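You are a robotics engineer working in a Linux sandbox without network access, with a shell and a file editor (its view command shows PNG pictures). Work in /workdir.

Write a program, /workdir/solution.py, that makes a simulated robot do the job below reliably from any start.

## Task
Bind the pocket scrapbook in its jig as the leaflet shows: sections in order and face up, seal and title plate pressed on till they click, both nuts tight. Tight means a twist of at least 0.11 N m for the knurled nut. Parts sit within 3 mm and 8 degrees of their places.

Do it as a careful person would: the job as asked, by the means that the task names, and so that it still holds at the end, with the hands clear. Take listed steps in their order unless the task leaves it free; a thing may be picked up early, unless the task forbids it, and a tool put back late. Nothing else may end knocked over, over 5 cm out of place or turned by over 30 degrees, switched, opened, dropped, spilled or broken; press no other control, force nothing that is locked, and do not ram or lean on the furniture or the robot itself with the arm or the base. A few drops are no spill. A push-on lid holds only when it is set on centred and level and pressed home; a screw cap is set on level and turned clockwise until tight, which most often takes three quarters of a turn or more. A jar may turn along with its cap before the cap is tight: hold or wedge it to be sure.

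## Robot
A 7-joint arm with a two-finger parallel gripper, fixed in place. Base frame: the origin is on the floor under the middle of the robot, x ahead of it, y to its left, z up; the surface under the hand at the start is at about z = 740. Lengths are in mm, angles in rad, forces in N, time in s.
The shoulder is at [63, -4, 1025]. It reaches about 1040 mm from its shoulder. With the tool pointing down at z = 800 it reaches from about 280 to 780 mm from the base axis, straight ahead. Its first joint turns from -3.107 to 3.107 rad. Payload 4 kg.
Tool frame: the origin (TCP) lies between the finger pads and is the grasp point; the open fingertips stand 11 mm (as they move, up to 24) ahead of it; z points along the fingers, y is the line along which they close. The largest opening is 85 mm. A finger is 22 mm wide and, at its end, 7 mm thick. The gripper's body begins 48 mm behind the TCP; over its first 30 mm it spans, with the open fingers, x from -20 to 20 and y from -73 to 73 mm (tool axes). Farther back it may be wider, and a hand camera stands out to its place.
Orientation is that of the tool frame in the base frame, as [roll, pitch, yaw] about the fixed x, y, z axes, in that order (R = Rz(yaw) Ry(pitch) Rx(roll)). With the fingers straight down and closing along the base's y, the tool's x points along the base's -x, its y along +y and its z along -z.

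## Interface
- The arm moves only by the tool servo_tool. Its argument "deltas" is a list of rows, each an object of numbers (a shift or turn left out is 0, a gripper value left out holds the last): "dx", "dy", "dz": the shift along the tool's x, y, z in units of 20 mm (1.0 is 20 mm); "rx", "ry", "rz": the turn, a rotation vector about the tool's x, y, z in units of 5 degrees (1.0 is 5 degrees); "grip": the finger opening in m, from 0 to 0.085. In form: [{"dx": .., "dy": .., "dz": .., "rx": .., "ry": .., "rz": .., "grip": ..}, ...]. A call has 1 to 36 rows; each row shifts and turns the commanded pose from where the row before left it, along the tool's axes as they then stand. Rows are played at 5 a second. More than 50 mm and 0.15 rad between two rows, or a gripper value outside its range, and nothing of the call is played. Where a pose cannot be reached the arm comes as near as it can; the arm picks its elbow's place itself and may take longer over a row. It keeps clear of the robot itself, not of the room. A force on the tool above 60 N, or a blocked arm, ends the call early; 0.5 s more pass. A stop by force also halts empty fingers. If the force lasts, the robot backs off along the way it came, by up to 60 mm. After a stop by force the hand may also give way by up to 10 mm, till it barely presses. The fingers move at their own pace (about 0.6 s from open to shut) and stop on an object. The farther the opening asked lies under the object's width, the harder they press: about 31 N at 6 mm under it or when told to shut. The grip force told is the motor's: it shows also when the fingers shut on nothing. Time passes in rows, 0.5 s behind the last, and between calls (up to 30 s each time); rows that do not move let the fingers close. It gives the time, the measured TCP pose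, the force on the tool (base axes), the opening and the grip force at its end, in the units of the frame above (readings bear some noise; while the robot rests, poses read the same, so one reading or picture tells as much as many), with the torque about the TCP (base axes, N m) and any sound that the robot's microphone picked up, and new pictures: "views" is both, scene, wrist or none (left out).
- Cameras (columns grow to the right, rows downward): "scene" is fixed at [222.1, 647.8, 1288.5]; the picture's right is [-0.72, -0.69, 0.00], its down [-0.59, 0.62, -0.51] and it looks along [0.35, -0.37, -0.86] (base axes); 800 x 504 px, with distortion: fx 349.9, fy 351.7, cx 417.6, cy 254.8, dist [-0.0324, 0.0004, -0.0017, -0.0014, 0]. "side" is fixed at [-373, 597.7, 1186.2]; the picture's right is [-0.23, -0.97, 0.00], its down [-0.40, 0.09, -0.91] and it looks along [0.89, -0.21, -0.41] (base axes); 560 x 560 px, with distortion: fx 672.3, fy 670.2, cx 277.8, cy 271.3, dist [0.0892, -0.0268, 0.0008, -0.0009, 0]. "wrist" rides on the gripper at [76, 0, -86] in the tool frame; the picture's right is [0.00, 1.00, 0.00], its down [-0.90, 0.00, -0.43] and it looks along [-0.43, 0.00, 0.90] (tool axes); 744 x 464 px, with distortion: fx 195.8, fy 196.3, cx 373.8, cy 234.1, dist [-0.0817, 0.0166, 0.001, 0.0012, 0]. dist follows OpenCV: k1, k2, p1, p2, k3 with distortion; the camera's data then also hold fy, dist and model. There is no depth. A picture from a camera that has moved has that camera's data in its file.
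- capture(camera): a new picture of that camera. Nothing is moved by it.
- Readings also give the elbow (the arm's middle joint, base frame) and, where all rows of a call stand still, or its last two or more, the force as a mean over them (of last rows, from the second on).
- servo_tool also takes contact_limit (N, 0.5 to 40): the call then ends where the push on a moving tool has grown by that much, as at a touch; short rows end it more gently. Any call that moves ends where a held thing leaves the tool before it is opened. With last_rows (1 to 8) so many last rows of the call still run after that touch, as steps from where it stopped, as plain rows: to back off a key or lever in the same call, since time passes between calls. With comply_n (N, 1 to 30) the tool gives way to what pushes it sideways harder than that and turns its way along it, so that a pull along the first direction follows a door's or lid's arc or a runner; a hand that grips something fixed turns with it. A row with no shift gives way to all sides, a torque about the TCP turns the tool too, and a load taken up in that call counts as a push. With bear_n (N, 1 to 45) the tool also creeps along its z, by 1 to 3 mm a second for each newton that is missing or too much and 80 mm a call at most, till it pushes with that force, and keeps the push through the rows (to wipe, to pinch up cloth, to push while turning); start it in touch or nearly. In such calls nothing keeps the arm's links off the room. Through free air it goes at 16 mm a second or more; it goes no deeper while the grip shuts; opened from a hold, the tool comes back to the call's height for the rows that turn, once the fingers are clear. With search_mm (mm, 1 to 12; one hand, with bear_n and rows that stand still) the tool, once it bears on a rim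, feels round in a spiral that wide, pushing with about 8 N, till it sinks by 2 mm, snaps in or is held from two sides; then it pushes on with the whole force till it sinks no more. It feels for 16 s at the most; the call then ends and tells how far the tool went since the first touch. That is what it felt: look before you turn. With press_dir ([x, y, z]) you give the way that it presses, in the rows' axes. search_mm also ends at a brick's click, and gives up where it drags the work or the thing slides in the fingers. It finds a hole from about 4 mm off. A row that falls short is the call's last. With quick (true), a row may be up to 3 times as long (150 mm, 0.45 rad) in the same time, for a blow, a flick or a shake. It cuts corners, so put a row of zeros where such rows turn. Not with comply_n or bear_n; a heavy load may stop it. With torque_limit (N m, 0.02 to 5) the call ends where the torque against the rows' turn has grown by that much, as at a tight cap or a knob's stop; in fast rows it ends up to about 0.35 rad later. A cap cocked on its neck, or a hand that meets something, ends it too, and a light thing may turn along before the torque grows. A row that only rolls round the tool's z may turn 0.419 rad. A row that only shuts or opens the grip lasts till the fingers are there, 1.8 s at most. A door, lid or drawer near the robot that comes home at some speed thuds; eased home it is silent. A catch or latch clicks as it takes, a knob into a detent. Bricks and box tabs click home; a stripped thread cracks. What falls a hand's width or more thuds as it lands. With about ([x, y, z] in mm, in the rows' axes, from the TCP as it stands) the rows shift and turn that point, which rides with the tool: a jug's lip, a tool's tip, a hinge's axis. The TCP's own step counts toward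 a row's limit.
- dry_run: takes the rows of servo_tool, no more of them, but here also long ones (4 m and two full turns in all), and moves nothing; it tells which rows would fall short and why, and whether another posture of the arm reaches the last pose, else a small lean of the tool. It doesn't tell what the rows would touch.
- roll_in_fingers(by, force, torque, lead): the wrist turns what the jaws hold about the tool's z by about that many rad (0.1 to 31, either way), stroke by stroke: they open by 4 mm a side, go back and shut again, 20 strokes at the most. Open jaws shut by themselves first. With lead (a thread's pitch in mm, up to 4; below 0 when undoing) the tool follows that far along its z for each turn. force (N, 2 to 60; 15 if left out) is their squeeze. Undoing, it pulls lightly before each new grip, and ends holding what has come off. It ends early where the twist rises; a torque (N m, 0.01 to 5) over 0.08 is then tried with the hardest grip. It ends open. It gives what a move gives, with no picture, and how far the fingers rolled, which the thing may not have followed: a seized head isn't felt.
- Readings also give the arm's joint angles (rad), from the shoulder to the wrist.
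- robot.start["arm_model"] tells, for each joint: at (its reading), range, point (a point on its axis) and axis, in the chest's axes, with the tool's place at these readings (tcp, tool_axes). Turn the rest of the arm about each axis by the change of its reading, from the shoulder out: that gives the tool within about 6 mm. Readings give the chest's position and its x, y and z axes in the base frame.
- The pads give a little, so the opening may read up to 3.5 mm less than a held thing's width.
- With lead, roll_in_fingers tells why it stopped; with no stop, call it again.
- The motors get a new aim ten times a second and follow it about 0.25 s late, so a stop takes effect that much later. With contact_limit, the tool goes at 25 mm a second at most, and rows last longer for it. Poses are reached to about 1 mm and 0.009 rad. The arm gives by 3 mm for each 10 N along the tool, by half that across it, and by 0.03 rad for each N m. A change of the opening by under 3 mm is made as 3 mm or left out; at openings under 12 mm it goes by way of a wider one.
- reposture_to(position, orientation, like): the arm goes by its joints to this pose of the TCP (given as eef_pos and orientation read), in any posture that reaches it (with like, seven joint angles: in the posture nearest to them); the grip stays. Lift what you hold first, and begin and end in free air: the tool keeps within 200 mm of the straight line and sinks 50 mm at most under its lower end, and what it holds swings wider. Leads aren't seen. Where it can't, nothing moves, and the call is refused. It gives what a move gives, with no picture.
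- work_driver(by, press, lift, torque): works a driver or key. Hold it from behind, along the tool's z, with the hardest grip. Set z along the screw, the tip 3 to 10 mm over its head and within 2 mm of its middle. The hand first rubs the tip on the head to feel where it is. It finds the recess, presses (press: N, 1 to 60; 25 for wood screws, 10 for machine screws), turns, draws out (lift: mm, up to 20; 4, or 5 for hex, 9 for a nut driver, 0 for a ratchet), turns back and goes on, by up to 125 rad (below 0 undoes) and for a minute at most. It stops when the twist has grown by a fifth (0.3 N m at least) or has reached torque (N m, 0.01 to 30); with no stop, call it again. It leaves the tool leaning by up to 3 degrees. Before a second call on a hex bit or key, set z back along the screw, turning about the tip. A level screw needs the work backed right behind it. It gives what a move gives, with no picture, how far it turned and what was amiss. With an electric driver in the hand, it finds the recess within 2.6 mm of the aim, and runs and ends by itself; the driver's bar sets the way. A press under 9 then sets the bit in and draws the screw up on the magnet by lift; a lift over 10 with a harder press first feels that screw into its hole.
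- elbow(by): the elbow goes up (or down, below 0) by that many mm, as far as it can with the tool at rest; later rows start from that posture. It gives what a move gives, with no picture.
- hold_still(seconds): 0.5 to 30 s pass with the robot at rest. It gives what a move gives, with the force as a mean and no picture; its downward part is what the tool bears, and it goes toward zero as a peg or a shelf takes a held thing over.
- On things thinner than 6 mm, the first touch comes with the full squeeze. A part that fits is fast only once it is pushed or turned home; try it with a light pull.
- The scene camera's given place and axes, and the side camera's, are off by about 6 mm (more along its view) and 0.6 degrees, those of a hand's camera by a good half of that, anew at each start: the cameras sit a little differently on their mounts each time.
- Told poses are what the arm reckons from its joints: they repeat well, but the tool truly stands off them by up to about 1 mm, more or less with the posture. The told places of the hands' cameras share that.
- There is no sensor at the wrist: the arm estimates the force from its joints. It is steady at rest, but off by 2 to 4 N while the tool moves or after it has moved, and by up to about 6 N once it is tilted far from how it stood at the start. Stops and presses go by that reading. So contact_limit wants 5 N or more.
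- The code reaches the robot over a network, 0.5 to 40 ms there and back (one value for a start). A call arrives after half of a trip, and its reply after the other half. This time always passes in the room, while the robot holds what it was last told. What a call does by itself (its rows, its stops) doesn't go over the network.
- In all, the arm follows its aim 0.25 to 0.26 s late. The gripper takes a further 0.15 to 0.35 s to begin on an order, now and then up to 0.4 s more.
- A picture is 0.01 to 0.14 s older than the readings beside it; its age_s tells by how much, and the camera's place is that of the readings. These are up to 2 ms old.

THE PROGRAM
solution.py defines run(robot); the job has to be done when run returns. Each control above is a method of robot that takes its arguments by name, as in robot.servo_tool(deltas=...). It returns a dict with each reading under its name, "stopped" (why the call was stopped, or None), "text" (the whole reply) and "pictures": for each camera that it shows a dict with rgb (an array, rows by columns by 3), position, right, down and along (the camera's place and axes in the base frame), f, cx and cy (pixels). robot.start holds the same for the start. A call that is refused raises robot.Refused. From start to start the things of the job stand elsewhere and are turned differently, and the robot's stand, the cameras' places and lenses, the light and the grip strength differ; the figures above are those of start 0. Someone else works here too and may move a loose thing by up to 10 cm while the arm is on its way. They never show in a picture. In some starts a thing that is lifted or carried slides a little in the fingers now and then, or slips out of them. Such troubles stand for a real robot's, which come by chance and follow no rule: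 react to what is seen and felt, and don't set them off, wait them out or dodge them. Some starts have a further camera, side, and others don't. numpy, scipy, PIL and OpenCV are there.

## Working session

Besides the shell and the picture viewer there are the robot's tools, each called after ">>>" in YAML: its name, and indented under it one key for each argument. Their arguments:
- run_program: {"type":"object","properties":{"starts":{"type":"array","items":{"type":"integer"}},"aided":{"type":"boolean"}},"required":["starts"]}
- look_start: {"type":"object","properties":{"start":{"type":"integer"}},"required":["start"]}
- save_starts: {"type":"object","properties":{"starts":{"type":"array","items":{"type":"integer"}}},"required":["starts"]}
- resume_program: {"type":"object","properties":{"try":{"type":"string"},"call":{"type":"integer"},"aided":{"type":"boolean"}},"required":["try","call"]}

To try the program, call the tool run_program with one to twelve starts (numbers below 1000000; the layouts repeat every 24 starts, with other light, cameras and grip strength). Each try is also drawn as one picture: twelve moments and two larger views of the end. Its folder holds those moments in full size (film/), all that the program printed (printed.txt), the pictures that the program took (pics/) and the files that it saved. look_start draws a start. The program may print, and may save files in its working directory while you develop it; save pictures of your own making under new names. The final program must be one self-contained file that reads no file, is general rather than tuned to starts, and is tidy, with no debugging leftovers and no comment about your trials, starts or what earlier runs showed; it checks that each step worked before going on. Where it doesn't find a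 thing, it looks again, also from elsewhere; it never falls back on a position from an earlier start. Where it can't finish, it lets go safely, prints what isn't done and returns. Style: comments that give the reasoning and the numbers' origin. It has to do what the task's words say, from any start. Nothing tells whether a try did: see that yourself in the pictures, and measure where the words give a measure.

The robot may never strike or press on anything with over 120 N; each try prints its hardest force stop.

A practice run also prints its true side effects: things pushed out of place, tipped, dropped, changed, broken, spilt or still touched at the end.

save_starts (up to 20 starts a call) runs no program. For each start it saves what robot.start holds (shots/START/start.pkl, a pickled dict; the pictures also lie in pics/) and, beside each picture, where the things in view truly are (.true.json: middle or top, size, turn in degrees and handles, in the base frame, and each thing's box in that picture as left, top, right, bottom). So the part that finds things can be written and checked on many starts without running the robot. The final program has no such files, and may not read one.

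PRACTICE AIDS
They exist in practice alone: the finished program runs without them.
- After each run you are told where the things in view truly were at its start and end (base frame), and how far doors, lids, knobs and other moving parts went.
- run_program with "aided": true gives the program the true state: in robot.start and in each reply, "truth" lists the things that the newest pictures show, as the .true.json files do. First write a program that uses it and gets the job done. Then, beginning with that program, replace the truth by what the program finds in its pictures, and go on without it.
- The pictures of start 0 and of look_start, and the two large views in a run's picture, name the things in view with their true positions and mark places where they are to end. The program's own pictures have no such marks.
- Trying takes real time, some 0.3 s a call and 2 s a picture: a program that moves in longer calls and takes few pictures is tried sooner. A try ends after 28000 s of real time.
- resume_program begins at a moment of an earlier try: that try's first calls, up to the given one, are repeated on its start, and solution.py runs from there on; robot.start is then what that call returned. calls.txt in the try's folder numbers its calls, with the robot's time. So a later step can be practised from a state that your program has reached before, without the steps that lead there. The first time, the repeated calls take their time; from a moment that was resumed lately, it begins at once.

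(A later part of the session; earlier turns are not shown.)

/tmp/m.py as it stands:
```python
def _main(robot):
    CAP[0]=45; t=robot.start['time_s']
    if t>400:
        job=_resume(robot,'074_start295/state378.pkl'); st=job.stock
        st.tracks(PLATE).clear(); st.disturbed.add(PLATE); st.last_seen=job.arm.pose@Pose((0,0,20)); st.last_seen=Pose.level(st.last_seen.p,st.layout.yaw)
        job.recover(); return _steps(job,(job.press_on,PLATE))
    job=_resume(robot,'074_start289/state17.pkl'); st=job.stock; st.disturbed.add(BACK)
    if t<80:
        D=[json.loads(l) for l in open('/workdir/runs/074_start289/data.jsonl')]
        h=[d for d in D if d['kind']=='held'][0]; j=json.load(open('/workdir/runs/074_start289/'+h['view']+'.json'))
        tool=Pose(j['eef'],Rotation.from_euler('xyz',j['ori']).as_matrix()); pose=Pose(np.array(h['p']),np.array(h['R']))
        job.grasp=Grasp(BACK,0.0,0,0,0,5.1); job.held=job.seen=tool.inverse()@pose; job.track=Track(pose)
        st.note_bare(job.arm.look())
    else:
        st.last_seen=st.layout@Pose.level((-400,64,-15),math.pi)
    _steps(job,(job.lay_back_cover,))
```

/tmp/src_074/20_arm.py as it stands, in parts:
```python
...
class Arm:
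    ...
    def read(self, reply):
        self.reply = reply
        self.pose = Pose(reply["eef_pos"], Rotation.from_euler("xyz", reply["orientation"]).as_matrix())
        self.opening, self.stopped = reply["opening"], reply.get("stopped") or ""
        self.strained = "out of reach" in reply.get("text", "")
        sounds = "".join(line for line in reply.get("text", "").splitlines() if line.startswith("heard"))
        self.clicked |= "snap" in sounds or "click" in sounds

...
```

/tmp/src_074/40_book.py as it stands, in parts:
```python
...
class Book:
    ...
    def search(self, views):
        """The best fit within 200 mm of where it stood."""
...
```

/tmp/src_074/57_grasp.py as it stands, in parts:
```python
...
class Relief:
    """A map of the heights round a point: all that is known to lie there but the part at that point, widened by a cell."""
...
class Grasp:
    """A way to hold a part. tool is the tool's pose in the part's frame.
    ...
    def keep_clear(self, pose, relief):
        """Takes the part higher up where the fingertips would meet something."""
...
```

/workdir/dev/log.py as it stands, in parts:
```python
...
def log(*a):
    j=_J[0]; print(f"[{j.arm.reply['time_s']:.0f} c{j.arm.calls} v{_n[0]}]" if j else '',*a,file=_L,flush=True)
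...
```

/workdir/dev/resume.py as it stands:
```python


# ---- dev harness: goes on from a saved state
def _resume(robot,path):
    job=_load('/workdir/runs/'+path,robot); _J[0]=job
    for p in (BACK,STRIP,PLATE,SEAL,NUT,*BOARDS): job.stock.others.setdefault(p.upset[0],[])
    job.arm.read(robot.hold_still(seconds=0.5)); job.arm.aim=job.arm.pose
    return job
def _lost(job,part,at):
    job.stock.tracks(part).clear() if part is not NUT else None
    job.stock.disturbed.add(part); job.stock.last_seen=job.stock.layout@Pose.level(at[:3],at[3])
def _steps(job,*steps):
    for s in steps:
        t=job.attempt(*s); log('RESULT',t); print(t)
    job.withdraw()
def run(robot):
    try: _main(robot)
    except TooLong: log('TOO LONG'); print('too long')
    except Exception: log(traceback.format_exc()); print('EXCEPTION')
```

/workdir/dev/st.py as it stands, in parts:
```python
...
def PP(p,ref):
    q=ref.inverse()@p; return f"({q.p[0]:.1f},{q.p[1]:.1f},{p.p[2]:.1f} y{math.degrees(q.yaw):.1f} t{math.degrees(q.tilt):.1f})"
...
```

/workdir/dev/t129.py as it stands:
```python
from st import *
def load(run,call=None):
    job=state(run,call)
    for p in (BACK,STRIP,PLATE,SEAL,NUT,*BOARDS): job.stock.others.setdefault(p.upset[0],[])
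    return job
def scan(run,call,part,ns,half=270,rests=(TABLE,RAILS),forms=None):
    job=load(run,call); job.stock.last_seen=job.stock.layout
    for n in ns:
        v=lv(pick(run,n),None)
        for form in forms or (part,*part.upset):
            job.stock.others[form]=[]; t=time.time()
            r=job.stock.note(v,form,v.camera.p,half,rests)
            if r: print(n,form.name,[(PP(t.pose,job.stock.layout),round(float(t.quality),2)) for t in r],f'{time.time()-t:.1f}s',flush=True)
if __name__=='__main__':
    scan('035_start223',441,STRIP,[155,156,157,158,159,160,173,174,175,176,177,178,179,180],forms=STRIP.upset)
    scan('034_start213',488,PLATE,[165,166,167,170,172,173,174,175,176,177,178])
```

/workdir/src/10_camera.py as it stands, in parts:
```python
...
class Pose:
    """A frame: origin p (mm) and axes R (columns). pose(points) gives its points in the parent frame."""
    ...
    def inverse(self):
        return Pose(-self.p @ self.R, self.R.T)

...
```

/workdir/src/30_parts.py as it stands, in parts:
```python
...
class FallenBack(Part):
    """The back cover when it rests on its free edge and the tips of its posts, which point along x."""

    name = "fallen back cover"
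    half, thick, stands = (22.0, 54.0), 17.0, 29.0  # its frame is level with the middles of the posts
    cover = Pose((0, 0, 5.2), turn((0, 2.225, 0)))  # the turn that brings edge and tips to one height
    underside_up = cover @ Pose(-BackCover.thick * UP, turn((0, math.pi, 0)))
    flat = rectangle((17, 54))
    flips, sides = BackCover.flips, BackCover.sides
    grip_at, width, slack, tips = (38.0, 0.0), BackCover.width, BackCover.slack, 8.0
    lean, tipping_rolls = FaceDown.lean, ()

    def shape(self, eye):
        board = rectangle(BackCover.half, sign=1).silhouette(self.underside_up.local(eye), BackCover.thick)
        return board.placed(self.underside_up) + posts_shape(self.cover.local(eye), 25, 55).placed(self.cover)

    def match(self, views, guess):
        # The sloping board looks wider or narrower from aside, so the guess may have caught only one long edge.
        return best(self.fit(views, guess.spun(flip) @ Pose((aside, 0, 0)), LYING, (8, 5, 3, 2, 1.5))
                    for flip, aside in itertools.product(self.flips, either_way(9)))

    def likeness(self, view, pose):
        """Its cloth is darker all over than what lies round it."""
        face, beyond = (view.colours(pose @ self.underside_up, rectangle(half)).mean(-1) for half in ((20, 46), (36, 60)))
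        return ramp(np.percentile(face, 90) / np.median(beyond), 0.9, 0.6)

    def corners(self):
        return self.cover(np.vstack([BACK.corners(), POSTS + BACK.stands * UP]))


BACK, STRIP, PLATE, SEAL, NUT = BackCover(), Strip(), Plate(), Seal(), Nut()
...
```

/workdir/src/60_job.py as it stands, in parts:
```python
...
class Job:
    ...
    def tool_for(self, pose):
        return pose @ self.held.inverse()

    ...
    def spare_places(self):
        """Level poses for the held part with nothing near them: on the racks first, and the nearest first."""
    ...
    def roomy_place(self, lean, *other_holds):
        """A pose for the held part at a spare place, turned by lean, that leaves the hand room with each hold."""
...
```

```bash
cd /workdir; for r in 075 076; do echo == $r; cut -c1-200 runs/${r}_start289/log.txt | grep -v "note.*\[\]$" | head -90; done
```

```text
== 075
[74 c19 v1] == lay_back_cover cpu 1
[76 c21 v2]   hold MOVED [-50.33   1.09   9.1 ] [-1.06 86.41 -1.68] sup 0.15 0.78 op 74.3
[76 c21 v2]   roomy (-400.4,64.6,748.7 y123.7 t11.9) tool (-387.4,48.3,787.0 y125.4 t74.5) 33.0
[97 c32 v2]   feel put_down True above goal 7.8 side [-0.13  0.01] F [-2.0, -3.3, 0.8]
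[111 c38 v2]   straighten swivel 0.01
[111 c38 v2]  SET ASIDE at (-127.5,-110.0,752.9 y67.7 t6.6)
[114 c40 v3]   note back cover [('(-403.5,72.3,744.1 y123.2 t0.1)', 0.88)]
[126 c42 v4]   note back cover [('(-403.9,72.5,744.2 y123.4 t0.3)', 0.88)]
[131 c44 v5]   locate q 0.9 (-403.8,72.4,743.6 y123.3 t0.1) from (-403.9,72.5,744.2 y123.4 t0.3)
[132 c45 v5]  grasp back cover (-403.8,72.4,743.6 y123.3 t0.1) side 0 lean [0. 0.] roll 30 cover 35.0 open 85 at [-19.   0.] doubt 2.4
[142 c50 v5]   grip 65 74.3 [0.1, -1.1, 0.8]
[142 c51 v6]   hold [-0.41  0.17  0.13] [-0.11  0.08 -0.03] sup 0.91 0.92 op 74.3
[150 c54 v7]   hold [-1.44  0.9   0.66] [-0.08  0.12 -0.11] sup 0.82 0.82 op 74.3
[150 c54 v7]   bookfit 1 [0.54 2.42] -1.0 sup 0.82 shown 0.56
[156 c59 v7]   feel lay_back_cover True above goal 12.5 side [ 0.35 -0.27] F [-0.6, -0.7, -0.5]
[158 c62 v8]   hold [-1.44  0.9   0.66] [-0.08  0.12 -0.11] sup 0.8 0.8 op 74.3
[158 c62 v8]   bookfit 1 [0.69 2.4 ] -0.9 sup 0.78 shown 0.56
[167 c69 v8]   feel lay_back_cover True above goal 12.7 side [0.25 0.63] F [-0.1, 0.8, 1.0]
[169 c72 v9]   hold [-1.44  0.9   0.66] [-0.08  0.12 -0.11] sup 0.81 0.81 op 74.3
[169 c72 v9]   bookfit 1 [0.41 2.45] -1.0 sup 0.76 shown 0.54
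[171 c73 v9]   offer [ 0.   -0.77  0.  ] (-17.9,-1.7,807.5 y-0.0 t0.2) goal (-17.6,-1.8,799.7 y0.1 t0.1)
[172 c74 v9]   feel lay_back_cover True above goal 12.6 side [-0.45  0.3 ] F [0.1, -0.3, 0.9]
[175 c77 v10]   hold [-1.44  0.9   0.66] [-0.08  0.12 -0.11] sup 0.8 0.81 op 74.3
[175 c77 v10]   bookfit 1 [0.4  2.13] -1.0 sup 0.81 shown 0.56
[176 c78 v10]   offer [0.   0.77 0.  ] (-17.4,-0.4,807.2 y0.2 t0.2) goal (-17.6,-0.2,799.7 y0.1 t0.1)
[178 c79 v10]   feel lay_back_cover True above goal 12.5 side [ 0.45 -0.14] F [-0.2, -0.5, 0.8]
[180 c82 v11]   hold [-1.44  0.9   0.66] [-0.08  0.12 -0.11] sup 0.79 0.8 op 74.3
[180 c82 v11]   bookfit 1 [0.63 2.45] -1.0 sup 0.79 shown 0.56
[183 c84 v11]   offer [-0.77  0.    0.  ] (-18.3,-1.2,807.4 y0.2 t0.2) goal (-18.4,-1.0,799.7 y0.1 t0.1)
[184 c85 v11]   feel lay_back_cover True above goal 12.4 side [0.22 0.03] F [1.3, 0.8, 0.3]
[187 c88 v12]   hold [-1.44  0.9   0.66] [-0.08  0.12 -0.11] sup 0.8 0.8 op 74.3
[187 c88 v12]   bookfit 1 [0.37 2.31] -1.0 sup 0.79 shown 0.51
[188 c89 v12]   offer [0.77 0.   0.  ] (-16.9,-1.2,807.1 y0.2 t0.4) goal (-16.9,-1.0,799.7 y0.1 t0.1)
[190 c90 v12]   feel lay_back_cover True above goal 12.6 side [0.18 0.32] F [0.1, 0.0, 1.3]
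[192 c93 v13]   hold [-1.44  0.9   0.66] [-0.08  0.12 -0.11] sup 0.83 0.83 op 74.3
[192 c93 v13]   bookfit 1 [0.08 2.52] -1.0 sup 0.8 shown 0.56
[196 c96 v13]   offer [-0.84 -0.84  0.  ] (-18.3,-1.6,807.3 y0.0 t0.2) goal (-18.5,-1.8,799.7 y0.1 t0.1)
[197 c97 v13]   feel lay_back_cover True above goal 12.4 side [0.29 0.57] F [-0.7, 0.5, 1.0]
[200 c100 v14]   hold [-1.44  0.9   0.66] [-0.08  0.12 -0.11] sup 0.81 0.82 op 74.3
[200 c100 v14]   bookfit 1 [0.78 2.4 ] -1.0 sup 0.78 shown 0.62
[201 c101 v14]   offer [-0.84  0.84  0.  ] (-18.8,-0.2,807.1 y0.2 t0.4) goal (-18.5,-0.1,799.7 y0.1 t0.1)
[203 c102 v14]   feel lay_back_cover True above goal 12.5 side [0.09 0.19] F [-0.4, -0.8, -0.6]
[205 c105 v15]   hold [-1.44  0.9   0.66] [-0.08  0.12 -0.11] sup 0.82 0.82 op 74.3
[205 c105 v15]   bookfit 1 [0.52 2.2 ] -1.0 sup 0.81 shown 0.51
[207 c106 v15]   offer [ 0.84 -0.84  0.  ] (-16.6,-1.6,807.2 y0.2 t0.0) goal (-16.8,-1.8,799.7 y0.1 t0.1)
[208 c107 v15]   feel lay_back_cover True above goal 12.5 side [0.21 0.26] F [0.8, 0.7, 1.3]
[210 c110 v16]   hold [-1.44  0.9   0.66] [-0.08  0.12 -0.11] sup 0.78 0.79 op 74.3
[210 c110 v16]   bookfit 1 [0.6  2.38] -1.0 sup 0.83 shown 0.48
[212 c111 v16]   offer [0.84 0.84 0.  ] (-16.6,-0.1,807.3 y0.1 t0.4) goal (-16.8,-0.1,799.7 y0.1 t0.1)
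[213 c112 v16]   feel lay_back_cover True above goal 12.4 side [0.41 0.28] F [1.2, -0.9, 1.1]
[216 c115 v17]   hold [-1.44  0.9   0.66] [-0.08  0.12 -0.11] sup 0.82 0.83 op 74.3
[216 c115 v17]   bookfit 1 [0.53 2.41] -1.0 sup 0.83 shown 0.54
[218 c117 v17]   offer [ 0.   -1.69  0.  ] (-17.3,-2.9,807.4 y0.1 t0.3) goal (-17.6,-2.7,799.7 y0.1 t0.1)
[220 c118 v17]   feel lay_back_cover True above goal 12.5 side [0.65 0.32] F [0.4, 1.3, 0.1]
[222 c121 v18]   hold [-1.44  0.9   0.66] [-0.08  0.12 -0.11] sup 0.82 0.83 op 74.3
[222 c121 v18]   bookfit 1 [0.49 2.35] -1.0 sup 0.77 shown 0.52
[225 c123 v18]   offer [0.   1.69 0.  ] (-17.9,0.7,807.8 y0.0 t0.5) goal (-17.6,0.7,799.7 y0.1 t0.1)
[226 c124 v18]   feel lay_back_cover True above goal 12.3 side [-0.14  0.23] F [-1.1, -0.1, 0.6]
[229 c127 v19]   hold [-1.44  0.9   0.66] [-0.08  0.12 -0.11] sup 0.83 0.84 op 74.3
[229 c127 v19]   bookfit 1 [0.55 2.17] -0.9 sup 0.78 shown 0.6
[230 c128 v19] STOP stopped in row 3: the held thing left the tool; the commanded pose is now the measured one (-19.7,-1.0,806.8 y0.1 t0.2) [0.3, -0.7, 0.7] 65.1
[230 c128 v19] SETBACK stopped in row 3: the held thing left the tool; the commanded pose is now the measured one
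[230 c128 v19]  recover NoneType (-19.7,-1.0,806.8 y0.1 t0.2) 65.1
[235 c133 v21]   bookfit 2 [0.29 2.35] -1.1 sup 0.71 shown 1.0
[239 c135 v22]   note back cover [('(0.0,-12.3,765.6 y-72.3 t4.8)', 0.84)]
[255 c137 v23]   note back cover [('(-0.1,-12.1,765.8 y-72.3 t4.0)', 0.84)]
[260 c139 v24]   locate q 0.79 (-0.0,-12.1,765.3 y-72.3 t4.6) from (-0.1,-12.1,765.8 y-72.3 t4.0)
[261 c140 v24]  grasp back cover (-0.0,-12.1,765.3 y-72.3 t4.6) side 180 lean [0. 0.] roll 55 cover 35.0 open 85 at [-19.   0.] doubt 3.2
[269 c144 v24]   grip 65 74.3 [0.8, 0.7, 0.6]
[269 c145 v25]   hold [-0.21 -0.37 -0.19] [-0.24 -0.4  -0.22] sup 0.88 0.88 op 74.3
[271 c147 v26]   bookfit 1 [-0.07 -0.16] -0.1 sup 0.73 shown 0.47
[275 c149 v27]   hold [-0.21 -0.37 -0.19] [-0.24 -0.4  -0.22] sup 0.79 0.79 op 74.3
[275 c149 v27]   bookfit 1 [ 0.24 -0.18] 0.0 sup 0.78 shown 0.34
[280 c152 v27]   feel lay_back_cover True above goal 11.3 side [-0.36 -0.08] F [-0.2, -0.8, 0.8]
[282 c155 v28]   hold [0.54 0.37 0.01] [-0.3  -0.35 -0.3 ] sup 0.74 0.77 op 74.3
[282 c155 v28]   bookfit 1 [ 0.22 -0.02] 0.1 sup 0.75 shown 0.34
[290 c161 v28]   feel lay_back_cover True above goal 7.1 side [-0.06  0.21] F [0.5, 1.0, 1.2]
[294 c166 v30] RESULT None
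[294 c166 v30]   elbow -0.38
== 076
[98 c18 v0] == lay_back_cover cpu 0
[100 c22 v2]   bookfit 2 [0.26 2.33] -1.1 sup 0.84 shown 0.95
[100 c22 v2]   elbow 0.39
[106 c25 v3]   note fallen back cover [('(-347.8,70.2,764.1 y179.3 t6.4)', 0.86)]
[120 c29 v4]   note fallen back cover [('(-349.6,69.8,765.4 y179.0 t7.0)', 0.86)]
[123 c31 v5]   locate q 0.64 (-349.3,69.8,765.9 y178.8 t7.0) from (-349.6,69.8,765.4 y179.0 t7.0)
[124 c32 v5]  grasp back cover (-349.3,69.8,765.9 y178.8 t7.0) side 180 lean [ -0. -15.] roll -92 cover 40.1 open 85 at [41. -0.] doubt 2.8
[133 c36 v5]   grip 65 74.8 [0.3, -0.9, 1.2]
[133 c37 v6]   hold [ 0.37 -0.    0.4 ] [ 0.26 -0.11 -0.36] sup 0.39 0.48 op 74.8
[134 c38 v6]  SET RIGHT
[134 c38 v6] SETBACK found no place to turn the fallen back cover
[134 c38 v6]  recover NoneType (-386.6,70.2,794.8 y0.7 t11.9) 74.8
[144 c41 v6]   feel put_down True above goal 5.4 side [-0.52  0.07] F [-0.1, 0.1, 0.6]
[147 c43 v6]  SET ASIDE at (-400.4,64.6,757.0 y-0.0 t0.0)
[158 c52 v8]   bookfit 2 [ 0.14 -0.04] 0.1 sup 0.85 shown 0.95
[162 c54 v9]   note fallen back cover [('(-404.2,66.9,757.0 y-1.0 t0.7)', 0.86)]
[165 c56 v10]   locate q 0.47 (-403.8,67.3,757.5 y-1.5 t0.1) from (-404.2,66.9,757.0 y-1.0 t0.7)
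[168 c59 v11]   note fallen back cover [('(-404.3,66.7,756.4 y-1.1 t0.6)', 0.86)]
[171 c61 v12]   locate q 0.61 (-403.6,67.1,757.5 y-1.3 t0.2) from (-404.3,66.7,756.4 y-1.1 t0.6)
[172 c62 v12]  grasp back cover (-403.6,67.1,757.5 y-1.3 t0.2) side 0 lean [ 0. -6.] roll -91 cover 38.9 open 85 at [37.  0.] doubt 7.8
[181 c66 v12]   grip 65 74.3 [0.3, 0.4, 0.4]
[181 c67 v13]   hold MOVED [-0.52  0.81  0.08] [-0.29 -0.08  0.28] sup 0.56 0.56 op 74.3
[183 c68 v13]  SET RIGHT
[183 c68 v13] SETBACK found no place to turn the fallen back cover
[183 c68 v13]  recover NoneType (-366.1,66.3,793.5 y-1.2 t5.8) 74.3
[188 c71 v13]   feel put_down True above goal 5.6 side [-0.26  0.44] F [0.0, -0.7, 1.5]
[190 c73 v13]  SET ASIDE at (-400.4,64.6,757.0 y-0.0 t0.0)
[196 c78 v15]   bookfit 2 [-0.09  0.05] -0.0 sup 0.87 shown 0.93
[200 c80 v16]   note fallen back cover [('(-400.0,64.8,756.2 y0.1 t0.7)', 0.86)]
[203 c82 v17]   locate q 0.58 (-399.1,64.8,757.3 y0.1 t0.1) from (-400.0,64.8,756.2 y0.1 t0.7)
[205 c83 v17]  grasp back cover (-399.1,64.8,757.3 y0.1 t0.1) side 0 lean [ 0. -6.] roll -89 cover 38.9 open 85 at [37.  0.] doubt 2.8
[213 c87 v17]   grip 65 74.3 [0.7, -0.1, 0.9]
[213 c88 v18]   hold [-1.3   0.18  0.15] [-0.19 -0.98  0.3 ] sup 0.45 0.53 op 74.3
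[215 c89 v18]  SET RIGHT
[215 c89 v18] SETBACK found no place to turn the fallen back cover
[215 c89 v18]  recover NoneType (-360.1,64.4,792.9 y0.1 t5.9) 74.3
[220 c92 v18]   feel put_down True above goal 6.0 side [0.27 0.83] F [-0.2, 0.6, -0.1]
[222 c94 v18]  SET ASIDE at (-400.4,64.6,757.0 y-0.0 t0.0)
[228 c99 v20]   bookfit 2 [-0.05 -0.02] 0.1 sup 0.86 shown 0.93
[232 c101 v21]   note fallen back cover [('(-400.7,65.7,756.0 y0.1 t0.6)', 0.86)]
[236 c103 v22]   locate q 0.59 (-399.6,66.1,757.6 y0.1 t0.2) from (-400.7,65.7,756.0 y0.1 t0.6)
[237 c104 v22]  grasp back cover (-399.6,66.1,757.6 y0.1 t0.2) side 0 lean [ 0. -6.] roll -89 cover 38.9 open 85 at [37.  0.] doubt 2.8
[246 c109 v22]   grip 65 74.3 [0.6, -1.1, 0.4]
[246 c110 v23]   hold [-0.99  0.61  0.18] [-0.15  0.32  0.32] sup 0.56 0.57 op 74.3
[247 c111 v23]  SET RIGHT
[247 c111 v23] SETBACK found no place to turn the fallen back cover
[247 c111 v23]  recover NoneType (-361.5,66.0,793.3 y0.1 t5.4) 74.3
[252 c114 v23]   feel put_down True above goal 5.7 side [-0.4   0.16] F [0.5, -0.5, 0.4]
[255 c116 v23]  SET ASIDE at (-400.4,64.6,757.0 y-0.0 t0.0)
[261 c121 v25]   bookfit 2 [ 0.26 -0.03] 0.1 sup 0.85 shown 0.94
[264 c123 v26]   note fallen back cover [('(-401.0,64.5,756.4 y0.3 t0.6)', 0.86)]
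[268 c125 v27]   locate q 0.56 (-400.3,64.4,757.4 y0.4 t0.1) from (-401.0,64.5,756.4 y0.3 t0.6)
[270 c126 v27]  grasp back cover (-400.3,64.4,757.4 y0.4 t0.1) side 0 lean [ 0. -6.] roll -89 cover 38.9 open 85 at [37.  0.] doubt 2.8
[277 c130 v27]   grip 65 74.3 [0.5, 0.6, 1.9]
[277 c131 v28]   hold [-1.47  0.45  0.13] [-0.17 -0.68  0.55] sup 0.48 0.55 op 74.3
[279 c132 v28]  SET RIGHT
[279 c132 v28] SETBACK found no place to turn the fallen back cover
[279 c132 v28]  recover NoneType (-361.8,64.3,793.1 y0.4 t6.0) 74.3
[284 c135 v28]   feel put_down True above goal 5.7 side [0.03 0.27] F [0.4, 0.3, 0.7]
[287 c137 v28]  SET ASIDE at (-400.4,64.6,757.0 y-0.0 t0.0)
[292 c142 v30]   bookfit 2 [-0.29 -0.13] -0.1 sup 0.8 shown 0.93
[296 c144 v31]   note fallen back cover [('(-400.2,65.3,756.6 y-0.4 t0.9)', 0.86)]
[300 c146 v32]   locate q 0.6 (-399.5,65.3,757.3 y-0.5 t0.1) from (-400.2,65.3,756.6 y-0.4 t0.9)
[301 c147 v32]  grasp back cover (-399.5,65.3,757.3 y-0.5 t0.1) side 0 lean [ 0. -6.] roll -90 cover 38.9 open 85 at [37.  0.] doubt 2.8
[308 c151 v32]   grip 65 74.3 [-0.3, 0.0, 2.7]
[308 c152 v33]   hold [-1.46  0.49 -0.44] [-0.11 -0.8   0.49] sup 0.55 0.56 op 74.3
[310 c153 v33]  SET RIGHT
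[310 c153 v33] SETBACK found no place to turn the fallen back cover
[310 c153 v33]  recover NoneType (-360.1,64.9,793.2 y-0.5 t6.0) 74.3
[315 c156 v33]   feel put_down True above goal 5.7 side [ 0.33 -0.14] F [0.8, -0.4, 1.5]
[318 c158 v33]  SET ASIDE at (-400.4,64.6,757.0 y-0.0 t0.0)
[324 c163 v35]   bookfit 2 [0.33 0.11] 0.1 sup 0.84 shown 0.94
[327 c165 v36]   note fallen back cover [('(-400.0,64.6,756.5 y-0.3 t0.4)', 0.86)]
[331 c167 v37]   locate q 0.62 (-399.4,64.6,757.4 y-0.2 t0.1) from (-400.0,64.6,756.5 y-0.3 t0.4)
[333 c168 v37]  grasp back cover (-399.4,64.6,757.4 y-0.2 t0.1) side 0 lean [ 0. -6.] roll -90 cover 38.9 open 85 at [37.  0.] doubt 2.8
[341 c172 v37]   grip 65 74.3 [0.1, -0.8, 0.6]
[341 c173 v38]   hold [-0.2   0.15  0.48] [-0.16 -0.56  1.18] sup 0.54 0.54 op 74.3
[343 c174 v38]  SET RIGHT
[343 c174 v38] SETBACK found no place to turn the fallen back cover
[343 c174 v38]  recover NoneType (-361.6,64.1,792.8 y-0.3 t5.6) 74.3
[348 c177 v38]   feel put_down True above goal 6.1 side [ 0.22 -0.32] F [0.3, -0.2, 0.2]
[350 c179 v38]  SET ASIDE at (-400.4,64.6,757.0 y-0.0 t0.0)
[356 c184 v40]   bookfit 2 [-0.08  0.03] -0.1 sup 0.88 shown 0.93
[360 c186 v41]   note fallen back cover [('(-399.9,64.7,756.7 y-0.1 t0.9)', 0.86)]
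[363 c188 v42]   locate q 0.57 (-399.3,64.6,757.3 y-0.3 t0.1) from (-399.9,64.7,756.7 y-0.1 t0.9)
[364 c189 v42]  grasp back cover (-399.3,64.6,757.3 y-0.3 t0.1) side 0 lean [ 0. -6.] roll -90 cover 38.9 open 85 at [37.  0.] doubt 2.8
[372 c193 v42]   grip 65 74.3 [0.1, -1.2, 0.9]
[372 c194 v43]   hold MOVED [-1.25  0.24  0.51] [-0.33 -0.7   1.08] sup 0.51 0.51 op 74.3
[374 c195 v43]  SET RIGHT
[374 c195 v43] SETBACK found no place to turn the fallen back cover
```

```bash
cd /workdir; cat > dev/t147.py <<'E'
import glob,re,numpy as np
rows=[]
for f in sorted(glob.glob('/workdir/runs/0[5-7]*_start*/log.txt')):
    L=open(f).read().splitlines(); step=''
    for k,l in enumerate(L):
        if '==' in l: step=l.split('==')[1].split('cpu')[0]
        m=re.search(r'bookfit 1 \[([^\]]*)\] ([\d.-]+) sup ([\d.]+) shown ([\d.]+)',l)
        if m and ' hold' in L[k-1] and k+1<len(L):
            x,y=map(float,m[1].split()); rows.append((np.hypot(x,y),abs(float(m[2])),float(m[3]),float(m[4]),f.split('/')[-2],step,l,L[k+1][:90]))
a=np.array([r[:4] for r in rows])
for lo,hi in ((0.15,0.3),(0.3,0.45),(0.45,1.1)):
    s=a[(a[:,3]>=lo)&(a[:,3]<hi)]; print(lo,len(s),np.percentile(s[:,0],[50,90,99,99.8]).round(2),np.percentile(s[:,1],[50,90,99,99.8]).round(2))
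for r in rows:
    if r[3]>=0.3 and (r[0]>1.7 or r[1]>0.8) and not r[4].startswith('075'): print(r[4],r[5],r[6],'|',r[7])
E
python dev/t147.py | cut -c1-230 | head -60
```

```text
0.15 225 [0.72 1.74 2.65 2.75] [0.2 0.6 1.1 1.3]
0.3 419 [0.59 1.46 2.48 2.58] [0.2  0.6  1.2  1.43]
0.45 982 [0.82 1.96 2.83 3.32] [0.2  0.7  1.2  1.51]
053_start228  thread blue patterned section  [336 c244 v91]   bookfit 1 [-1.33 -1.33] -0.3 sup 0.68 shown 0.45 | [338 c245 v91] STOP stopped in row 8: the held thing left the tool; the commanded pose is 
053_start228  press_on seal  [583 c444 v152]   bookfit 1 [-0.15 -0.57] 1.2 sup 0.6 shown 0.42 | [589 c446 v153]   hold [ 0.04  0.   -0.  ] [ 0.21  0.29 -0.13] seen [ 1.7   0.21 -0.09] su
053_start230  press_on title plate  [503 c397 v135]   bookfit 1 [ 0.97 -0.81] -1.2 sup 0.72 shown 0.59 | [506 c400 v135]   offer (0, 0, 0) (9.2,25.3,838.9 y0.1 t0.0) goal (9.0,25.2,832.8 y0.2 t0.
053_start231  thread moth section  [433 c323 v112]   bookfit 1 [ 2.23 -1.1 ] 0.3 sup 0.71 shown 0.39 | [441 c325 v113]   hold [-0.54 -0.61  0.79] [-0.21  0.11 -0.13] sup 0.86 0.89 op 54.0
053_start231  thread front cover  [527 c401 v136]   bookfit 1 [-2.13  0.13] 0.5 sup 0.66 shown 0.5 | [534 c403 v137]   hold [-0.48  0.55  0.75] [0.38 0.03 0.25] sup 0.67 0.67 op 56.2
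053_start231  press_on seal  [599 c459 v154]   bookfit 1 [-0.03 -0.76] 0.9 sup 0.68 shown 0.44 | [600 c460 v154]   offer (0, 0, 0) (72.2,-21.7,838.1 y16.7 t0.1) goal (72.2,-21.8,832.2 y16
053_start231  thread brass strip  [638 c489 v162]   bookfit 1 [-0.5  -1.83] -0.2 sup 0.78 shown 0.56 | [648 c492 v163]   hold [ 0.42  0.42 -0.54] [-0.24 -0.18  0.04] sup 0.66 0.71 op 15.8
053_start232  thread moth section  [368 c277 v102]   bookfit 1 [ 2.12 -0.27] 0.7 sup 0.8 shown 0.55 | [373 c279 v103]   hold [-0.94  0.37  0.52] [-0.3  -0.13 -0.12] sup 0.9 0.93 op 54.1
053_start232  screw_on_nut  [638 c499 v168]   bookfit 1 [-2.47 -0.74] -0.8 sup 0.8 shown 0.34 | [645 c501 v169]   hold [-0.26 -0.26  0.18] [-0.1   0.15 -0.2 ] seen [-1.88 -0.28  0.44] su
053_start233  thread music section  [342 c256 v85]   bookfit 1 [ 1.96 -0.38] -0.0 sup 0.77 shown 0.48 | [351 c259 v86]   hold [-0.77  0.56 -0.79] [ 0.01 -0.1  -0.16] sup 0.85 0.92 op 54.0
053_start233  thread brass strip  [615 c482 v153]   bookfit 1 [-0.72 -2.02] -0.4 sup 0.77 shown 0.7 | [624 c485 v154]   hold MOVED [ 0.38 -1.12 -1.81] [ 2.24 -0.25 -0.89] sup 0.65 0.83 op 15.9
053_start234  press_on title plate  [604 c464 v156]   bookfit 1 [ 0.73 -1.34] -1.1 sup 0.61 shown 0.61 | [608 c467 v156]   offer (0, 0, 0) (10.4,23.9,840.0 y0.2 t0.1) goal (10.4,24.0,833.9 y-0.1 
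053_start234  press_on seal  [649 c494 v163]   bookfit 1 [1.17 1.66] -0.5 sup 0.75 shown 0.36 | [656 c496 v164]   hold [ 0.23 -0.   -0.  ] [0.21 0.11 0.07] seen [-0.67  0.48 -0.08] sup 0
053_start234  screw_on_nut  [792 c595 v193]   bookfit 1 [-1.61 -0.88] -0.2 sup 0.64 shown 0.67 | [800 c597 v194]   hold [-0.53 -0.14 -0.12] [-0.09 -0.02 -0.01] seen [-1.5   0.36  0.07] su
053_start235  thread bus ticket section  [241 c169 v64]   bookfit 1 [ 1.51 -1.25] 0.1 sup 0.92 shown 0.48 | [249 c171 v65]   hold [-0.39  0.31  0.54] [-0.15  0.03 -0.12] sup 0.9 0.92 op 54.0
053_start235  thread moth section  [374 c282 v99]   bookfit 1 [ 1.98 -1.07] 0.7 sup 0.84 shown 0.5 | [381 c284 v100]   hold [-0.63  0.66  0.29] [-0.25  0.08 -0.17] sup 0.91 0.93 op 54.0
053_start235  thread shell section  [435 c333 v115]   bookfit 1 [ 1.48 -1.15] 0.8 sup 0.8 shown 0.51 | [441 c335 v116]   hold [-0.28  0.06  0.18] [-0.22 -0.12 -0.24] sup 0.83 0.9 op 54.0
053_start235  thread brass strip  [632 c490 v155]   bookfit 1 [-0.06 -1.43] -1.3 sup 0.58 shown 0.6 | [638 c492 v156]   hold [ 0.2  -0.03  0.88] [-0.22  0.1   0.04] sup 0.77 0.85 op 16.0
053_start236  thread bus ticket section  [249 c174 v66]   bookfit 1 [ 1.63 -0.72] 0.2 sup 0.75 shown 0.56 | [255 c176 v67]   hold [ 0.4  -0.06 -0.34] [ 0.23  0.27 -0.02] sup 0.85 0.86 op 54.0
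053_start236  thread shell section  [448 c347 v117]   bookfit 1 [ 2.55 -0.42] 0.4 sup 0.65 shown 0.54 | [454 c349 v118]   hold [ 0.23  0.27 -0.3 ] [ 0.29  0.12 -0.22] sup 0.78 0.8 op 54.0
053_start236  thread brass strip  [605 c474 v151]   bookfit 1 [-1.39 -1.12] -0.6 sup 0.67 shown 0.65 | [614 c477 v152]   hold [-0.4   0.19 -3.8 ] [0.36 0.1  0.01] sup 0.63 0.62 op 16.0
053_start236  screw_on_nut  [917 c586 v171]   bookfit 1 [-1.03  0.45] 1.0 sup 0.63 shown 0.89 | [918 c587 v171]   offer (0, 0, 0) (-18.8,-34.7,854.4 y60.0 t0.2) goal (-18.9,-35.0,836.7 y
053_start237  press_on seal  [607 c482 v150]   bookfit 1 [-1.06  1.51] 0.0 sup 0.72 shown 0.74 | [612 c484 v151]   hold [0.43 0.   0.3 ] [-0.03  0.    0.26] seen [1.46 0.93 0.67] sup 0.69
053_start237  thread brass strip  [652 c514 v159]   bookfit 1 [-1.45 -2.04] -0.1 sup 0.77 shown 0.46 | [662 c517 v160]   hold [-0.77  0.02 -0.68] [ 0.23  0.03 -0.2 ] sup 0.8 0.85 op 16.0
053_start237  screw_on_nut  [716 c561 v172]   bookfit 1 [-0.63 -0.23] -1.1 sup 0.76 shown 0.49 | [718 c563 v172]   offer (0, 0, 0) (-18.4,35.3,854.5 y60.5 t0.2) goal (-18.4,35.1,836.7 y60
053_start238  thread shell section  [464 c360 v122]   bookfit 1 [ 1.76 -0.18] 0.7 sup 0.84 shown 0.54 | [470 c362 v123]   hold [-0.35  0.14  0.27] [ 0.02  0.28 -0.11] sup 0.87 0.9 op 54.1
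053_start238  thread brass strip  [603 c475 v156]   bookfit 1 [-1.42 -2.13] 0.1 sup 0.77 shown 0.33 | [612 c478 v157]   hold [-1.39  0.1  -0.51] [-0.41  0.14  0.13] sup 0.66 0.73 op 15.8
053_start238  screw_on_nut  [693 c546 v177]   bookfit 1 [-0.35 -1.79] -0.9 sup 0.79 shown 0.4 | [694 c547 v177]   offer (0, 0, 0) (-18.9,36.2,855.3 y60.9 t0.2) goal (-19.1,36.5,836.7 y61
053_start239  thread blue patterned section  [328 c246 v90]   bookfit 1 [-2.16 -0.05] -0.5 sup 0.74 shown 0.48 | [334 c248 v91]   hold [0.98 0.15 0.49] [-0.27  0.65 -0.05] sup 0.8 0.82 op 54.1
053_start239  screw_on_nut  [638 c507 v167]   bookfit 1 [-1.84 -1.03] -0.5 sup 0.55 shown 0.64 | [645 c509 v168]   hold [-0.19 -0.19 -0.32] [0.27 0.02 0.03] seen [-0.38 -1.45 -0.2 ] sup 0
053_start239  screw_on_nut  [645 c509 v168]   bookfit 1 [0.23 0.19] 1.1 sup 0.68 shown 0.43 | [646 c510 v168]   offer (0, 0, 0) (-18.3,35.8,854.5 y105.2 t0.3) goal (-18.3,36.1,837.1 y1
055_start240  thread brass strip  [591 c458 v151]   bookfit 1 [-1.18 -1.61] 0.0 sup 0.82 shown 0.85 | [602 c461 v152]   hold [-0.45 -0.32  0.72] [-0.01 -0.05  0.12] sup 0.68 0.82 op 16.0
055_start240  screw_on_nut  [626 c485 v160]   bookfit 1 [ 1.   -1.54] -0.1 sup 0.61 shown 0.59 | [633 c487 v161]   hold [-0.51 -0.51  0.08] [ 0.02 -0.06  0.02] seen [-1.16 -1.24  0.22] su
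055_start241  thread shell section  [524 c407 v125]   bookfit 1 [ 2.07 -0.46] 0.9 sup 0.73 shown 0.53 | [531 c409 v126]   hold [-0.83 -0.41  0.15] [-0.3  -0.    0.15] sup 0.76 0.82 op 54.1
055_start241  thread brass strip  [670 c525 v159]   bookfit 1 [-0.62 -2.07] -0.2 sup 0.75 shown 0.83 | [680 c528 v160]   hold MOVED [ 0.75 -2.06  0.4 ] [ 0.43 -0.14 -0.34] sup 0.72 0.88 op 16.1
055_start242  press_on title plate  [740 c541 v158]   bookfit 1 [0.17 1.77] 0.1 sup 0.74 shown 0.59 | [746 c543 v159]   hold [ 0.08  0.   -0.16] [ 0.03 -0.11  0.22] seen [ 1.77  0.   -0.16] su
055_start242  press_on title plate  [1299 c689 v216]   bookfit 1 [-0.38  0.13] 1.2 sup 0.61 shown 0.49 | [1301 c691 v217]   hold [ 0.1   0.   -1.27] [-0.21  0.    0.11] seen [-1.04 -0.01 -1.13] s
055_start242  press_on seal  [1327 c717 v223]   bookfit 1 [0.3  1.82] 0.1 sup 0.78 shown 0.86 | [1332 c719 v224]   hold [-0.29  0.   -0.3 ] [-0.03  0.    0.43] seen [ 0.03  0.41 -0.32] s
055_start242  thread brass strip  [1370 c750 v232]   bookfit 1 [-1.09 -1.78] -0.2 sup 0.79 shown 0.9 | [1378 c752 v233]   hold [-0.25  0.56  0.41] [-1.05  0.09 -0.38] sup 0.87 0.9 op 16.0
055_start242  screw_on_nut  [1656 c846 v250]   bookfit 1 [0.18 1.92] -0.8 sup 0.59 shown 0.46 | [1662 c848 v251]   hold [-0.43 -0.25  0.28] [ 0.03 -0.12  0.04] seen [-1.31 -0.31  0.36] s
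055_start243  thread blue patterned section  [619 c485 v129]   bookfit 1 [-1.47 -0.99] 0.6 sup 0.77 shown 0.48 | [624 c487 v130]   hold [-0.64  0.14  0.37] [ 0.25 -0.46  0.07] sup 0.9 0.91 op 54.0
055_start243  thread moth section  [646 c508 v137]   bookfit 1 [ 2.66 -0.53] 0.6 sup 0.75 shown 0.52 | [651 c510 v138]   hold [-0.26  0.09 -0.16] [-0.13  0.21  0.2 ] sup 0.87 0.88 op 54.0
055_start243  thread brass strip  [870 c682 v189]   bookfit 1 [-0.83 -0.5 ] -1.2 sup 0.58 shown 0.46 | [878 c685 v190]   hold MOVED [-1.05  1.13  0.38] [ 0.92 -0.09  0.68] sup 0.48 0.76 op 16.1
055_start243  screw_on_nut  [905 c711 v199]   bookfit 1 [-0.51  0.98] 1.3 sup 0.74 shown 0.56 | [912 c713 v200]   hold [-0.08  0.14  0.08] [ 0.08  0.09 -0.01] seen [-0.    1.01  0.18] su
055_start244  thread bus ticket section  [263 c186 v67]   bookfit 1 [ 1.8  -1.18] 0.2 sup 0.87 shown 0.54 | [270 c188 v68]   hold [-0.07  0.09  0.45] [ 0.25  0.23 -0.02] sup 0.9 0.9 op 54.0
055_start244  thread music section  [346 c254 v86]   bookfit 1 [ 1.91 -0.84] 0.7 sup 0.81 shown 0.46 | [353 c256 v87]   hold [-0.41  0.15  0.  ] [-0.07 -0.19  0.17] sup 0.77 0.79 op 54.0
055_start244  thread blue patterned section  [376 c279 v94]   bookfit 1 [-2.21 -0.85] -0.2 sup 0.76 shown 0.5 | [381 c281 v95]   hold [0.29 0.57 0.35] [-0.23  0.23 -0.06] sup 0.9 0.92 op 54.0
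055_start244  thread moth section  [403 c302 v102]   bookfit 1 [ 2.56 -0.8 ] 0.5 sup 0.81 shown 0.53 | [409 c304 v103]   hold [0.01 0.13 0.62] [-0.46 -0.03 -0.04] sup 0.88 0.92 op 54.0
055_start244  thread shell section  [478 c368 v121]   bookfit 1 [ 2.36 -0.72] 0.3 sup 0.8 shown 0.5 | [485 c370 v122]   hold [-0.04 -0.02  0.75] [ 0.09 -0.15 -0.04] sup 0.84 0.85 op 54.0
055_start244  press_on seal  [575 c450 v147]   bookfit 1 [0.61 0.6 ] 1.5 sup 0.63 shown 0.56 | [580 c454 v147]   offer (0, 0, 0) (9.8,-23.9,839.3 y-0.5 t0.4) goal (10.0,-23.7,832.9 y-0.
055_start244  thread brass strip  [618 c484 v155]   bookfit 1 [-1.22 -1.45] -0.1 sup 0.65 shown 0.6 | [625 c486 v156]   hold [ 0.33 -0.13 -4.87] [0.19 0.09 0.44] sup 0.7 0.74 op 16.0
055_start245  thread bus ticket section  [288 c208 v69]   bookfit 1 [ 1.83 -1.28] -0.1 sup 0.81 shown 0.48 | [295 c210 v70]   hold [-0.69  0.49  0.26] [ 0.05  0.23 -0.09] sup 0.85 0.85 op 54.1
055_start245  thread blue patterned section  [397 c301 v96]   bookfit 1 [-1.67 -1.25] -0.4 sup 0.75 shown 0.52 | [401 c303 v97]   hold [-0.35  0.32  0.5 ] [-0.34  0.68 -0.06] sup 0.82 0.87 op 54.1
055_start245  thread moth section  [424 c324 v104]   bookfit 1 [ 3.16 -0.95] 0.6 sup 0.75 shown 0.55 | [430 c326 v105]   hold [-0.57 -0.08  0.1 ] [ 0.19 -0.28 -0.05] sup 0.86 0.87 op 54.1
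055_start245  thread shell section  [492 c379 v122]   bookfit 1 [ 2.22 -0.68] -0.1 sup 0.74 shown 0.54 | [497 c381 v123]   hold [-0.19  0.25  0.12] [-0.31  0.13 -0.1 ] sup 0.86 0.86 op 54.1
055_start245  press_on seal  [605 c472 v152]   bookfit 1 [-1.27  0.19] -1.8 sup 0.64 shown 0.78 | [608 c474 v152]   offer (0, 0, 0) (10.0,-23.4,839.6 y-179.4 t0.1) goal (10.3,-23.3,832.9 y
055_start246  thread bus ticket section  [278 c203 v78]   bookfit 1 [ 2.76 -1.92] 0.5 sup 0.73 shown 0.57 | [284 c205 v79]   hold [-0.22  0.3   0.58] [-0.28  0.53  0.04] sup 0.87 0.9 op 54.0Traceback (most recent call last):
  File "/workdir/dev/t147.py", line 14, in <module>
    if r[3]>=0.3 and (r[0]>1.7 or r[1]>0.8) and not r[4].startswith('075'): print(r[4],r[5],r[6],'|',r[7])
                                                                            ~~~~~^^^^^^^^^^^^^^^^^^^^^^^^^
BrokenPipeError: [Errno 32] Broken pipe
```

```bash
cd /workdir; cat > dev/t148.py <<'E'
import glob,re,numpy as np
rows=[]
for f in sorted(glob.glob('/workdir/runs/0[3-7]*_start*/log.txt')):
    if '/075' in f or '/076' in f: continue
    L=open(f).read().splitlines(); nud=(0,0); bf=None; hold=None; k=0
    for l in L:
        if '== survey' in l or '== new' in l: break
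        if m:=re.search(r'hold (?:MOVED )?\[([^\]]*)\] \[([^\]]*)\]',l): hold=[float(x) for x in (m[1]+' '+m[2]).split()]
        if m:=re.search(r'bookfit 1 \[([^\]]*)\] ([\d.-]+) sup ([\d.]+) shown ([\d.]+)',l): bf=[*map(float,m[1].split()),float(m[2]),float(m[4])]
        if m:=re.search(r'offer \[([^\]]*)\]',l): nud=tuple(map(float,m[1].split()[:2]))
        if (m:=re.search(r'feel lay_back_cover (\w+) above goal ([\d.-]+)',l)) and bf:
            rows.append((*nud,*bf,float(m[2])<8.8,k,hold[1])); nud=(0,0); k+=1
a=np.array(rows,float); ok=a[:,6]>0
print(len(a),ok.sum())
for name,s in (('first ok',a[ok&(a[:,7]==0)]),('first bad',a[~ok&(a[:,7]==0)]),('later ok',a[ok&(a[:,7]>0)]),('later bad',a[~ok&(a[:,7]>0)])):
    d=s[:,:2]-s[:,2:4]
    print(name,len(s),'bf',s[:,2:6].mean(0).round(2),s[:,2:5].std(0).round(2),'nudge',s[:,:2].mean(0).round(2),'nudge-bf',d.mean(0).round(2),d.std(0).round(2),'holdy',np.abs(s[:,8]).mean().round(2))
s=a[ok&(np.abs(a[:,:2]).sum(1)>0)]; print(s[:,[0,1,2,3,4,8]].round(2))
s=a[a[:,7]==0]; r=np.hypot(s[:,2],s[:,3]); print(np.percentile(r,[50,90,99,100]),np.percentile(np.abs(s[:,4]),[50,90,99,100]))
for lo,hi in ((0,.4),(.4,.6),(.6,.8),(.8,3)): q=s[(r>=lo)&(r<hi)]; print(lo,len(q),q[:,6].mean().round(2))
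E
python dev/t148.py
```

```text
240 108
first ok 79 bf [-0.01 -0.06 -0.06  0.48] [0.29 0.18 0.09] nudge [0. 0.] nudge-bf [0.01 0.06] [0.29 0.18] holdy 0.56
first bad 28 bf [ 0.   -0.13 -0.07  0.43] [0.36 0.21 0.2 ] nudge [0. 0.] nudge-bf [-0.    0.13] [0.36 0.21] holdy 0.66
later ok 29 bf [ 0.09 -0.02 -0.09  0.43] [0.4  0.23 0.23] nudge [-0.19 -0.11] nudge-bf [-0.28 -0.08] [0.53 0.4 ] holdy 0.76
later bad 104 bf [-0.17 -0.06 -0.05  0.42] [0.48 0.22 0.2 ] nudge [0.02 0.01] nudge-bf [0.19 0.07] [0.63 0.5 ] holdy 0.61
[[ 0.   -0.77 -0.04  0.36 -0.2  -0.82]
 [ 0.   -0.77  0.63  0.27 -0.1   0.66]
 [-0.77  0.    0.21 -0.19 -0.1   0.29]
 [-0.77  0.   -0.01 -0.1   0.    1.65]
 [-0.77  0.   -0.31  0.02  0.1   0.16]
 [ 0.   -0.77  0.51  0.09 -0.1   0.26]
 [-0.77  0.    0.4  -0.03 -0.1  -0.14]
 [-0.77  0.    0.68  0.1   0.1  -1.08]
 [-0.77  0.    0.08  0.04 -0.2  -0.06]
 [ 0.   -0.77 -0.73 -0.15 -0.   -0.31]
 [-0.77  0.   -0.14  0.11  0.   -0.47]]
[0.2884441  0.5736113  0.80012464 0.85510233] [0.1 0.2 0.4 0.7]
0 74 0.78
0.4 24 0.67
0.6 7 0.57
0.8 2 0.5
```

```bash
cd /workdir; sed -i 's/(38.0, 0.0), BackCover.width, BackCover.slack, 8.0/(38.0, 0.0), BackCover.width, BackCover.slack, 14.0/' src/30_parts.py; bash dev/build.sh dev/log.py dev/resume.py /tmp/m.py; cd dev; cat > t149.py <<'E'
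from t129 import *
job=load('074_start289',17); form=BACK.upset[0]
class A: pose=job.stock.layout@Pose((-380,60,40)); opening=74
job.arm=A
for side,pitch in ((0.0,0),(math.pi,-15),(0.0,-6)):
    job.grasp=Grasp(form,side,pitch,0,0,form.slack); job.held=job.grasp.tool.inverse()
    g=Grasp(form,0.0,-math.degrees(0.7),0,0,form.slack); pose=next(job.spare_places()); g.keep_clear(pose,Relief(job.stock,pose.p))
    try: p=job.roomy_place((0,0),g.tool); print(PP(p,job.stock.layout),g.cover,g.stroke)
    except Setback as e: print(e)
job.grasp=g; job.held=g.tool.inverse()
p=job.roomy_place(form.lean,job.held.inverse()); print(PP(p,job.stock.layout),PP(job.tool_for(p),job.stock.layout),PP(p@form.cover,job.stock.layout),(p@form.cover).R[2,2],len(job.stock.bare))
E
python t149.py
```

```text
2887 solution.py
(-400.4,64.6,757.0 y33.7 t0.0) 37.31479591971095 39.086394559614604
found no place to turn the fallen back cover
(-400.4,64.6,757.0 y33.7 t0.0) 37.31479591971095 39.086394559614604
(-400.4,64.6,751.8 y-56.3 t66.6) (-387.4,45.2,785.5 y123.7 t73.3) (-397.7,60.7,749.7 y123.7 t14.0) 0.9701373249726353 2
```

>>> resume_program:
  try: "074_start289"
  call: 50

```text
start 289: the program ran to its end; ended at 276 s after 93 calls; force stops 0; side effects: none; picture: runs/077_start289/film.png
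truly, at the start (base frame, mm): binding jig middle [425.0, 470.0, 751.0], turned 0.0 degrees; back cover middle [299.0, 362.0, 780.0], turned 68.0 degrees; road map section middle [634.0, 502.0, 753.0], turned -1.0 degrees; marbled section middle [121.0, 389.0, 753.0], turned -4.0 degrees; ledger section middle [638.0, 362.0, 753.0], turned 3.0 degrees; bus ticket section middle [309.0, 513.0, 753.0], turned -6.0 degrees; postage section middle [722.0, 504.0, 753.0], turned -1.0 degrees; music section middle [209.0, 381.0, 753.0], turned -4.0 degrees; blue patterned section middle [546.0, 500.0, 753.0], turned 3.0 degrees; moth section middle [134.0, 529.0, 753.0], turned -6.0 degrees; dictionary section middle [726.0, 364.0, 753.0], turned -1.0 degrees; shell section middle [222.0, 521.0, 753.0], turned -4.0 degrees; front cover middle [550.0, 360.0, 753.0], turned 1.0 degrees; brass spine strip middle [422.0, 596.0, 752.0], turned 87.0 degrees; bee seal medallion middle [406.0, 315.0, 754.0], turned -10.0 degrees; title plate middle [469.0, 304.0, 753.0], turned -10.0 degrees
truly, at the end (base frame, mm): binding jig middle [426.0, 472.0, 751.0], turned -1.0 degrees; back cover middle [425.0, 472.0, 790.0], turned -1.0 degrees; road map section middle [634.0, 502.0, 753.0], turned -1.0 degrees; marbled section middle [122.0, 389.0, 753.0], turned -4.0 degrees; ledger section middle [638.0, 362.0, 753.0], turned 3.0 degrees; bus ticket section middle [308.0, 520.0, 753.0], turned -14.0 degrees; postage section middle [722.0, 504.0, 753.0], turned -1.0 degrees; music section middle [209.0, 381.0, 753.0], turned -4.0 degrees; blue patterned section middle [546.0, 500.0, 753.0], turned 3.0 degrees; moth section middle [121.0, 558.0, 753.0], turned -29.0 degrees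; dictionary section middle [726.0, 364.0, 753.0], turned -1.0 degrees; shell section middle [203.0, 512.0, 753.0], turned -12.0 degrees; front cover middle [550.0, 360.0, 753.0], turned 1.0 degrees; brass spine strip middle [422.0, 596.0, 752.0], turned 87.0 degrees; bee seal medallion middle [406.0, 315.0, 754.0], turned -10.0 degrees; title plate middle [469.0, 304.0, 753.0], turned -10.0 degrees
None
```

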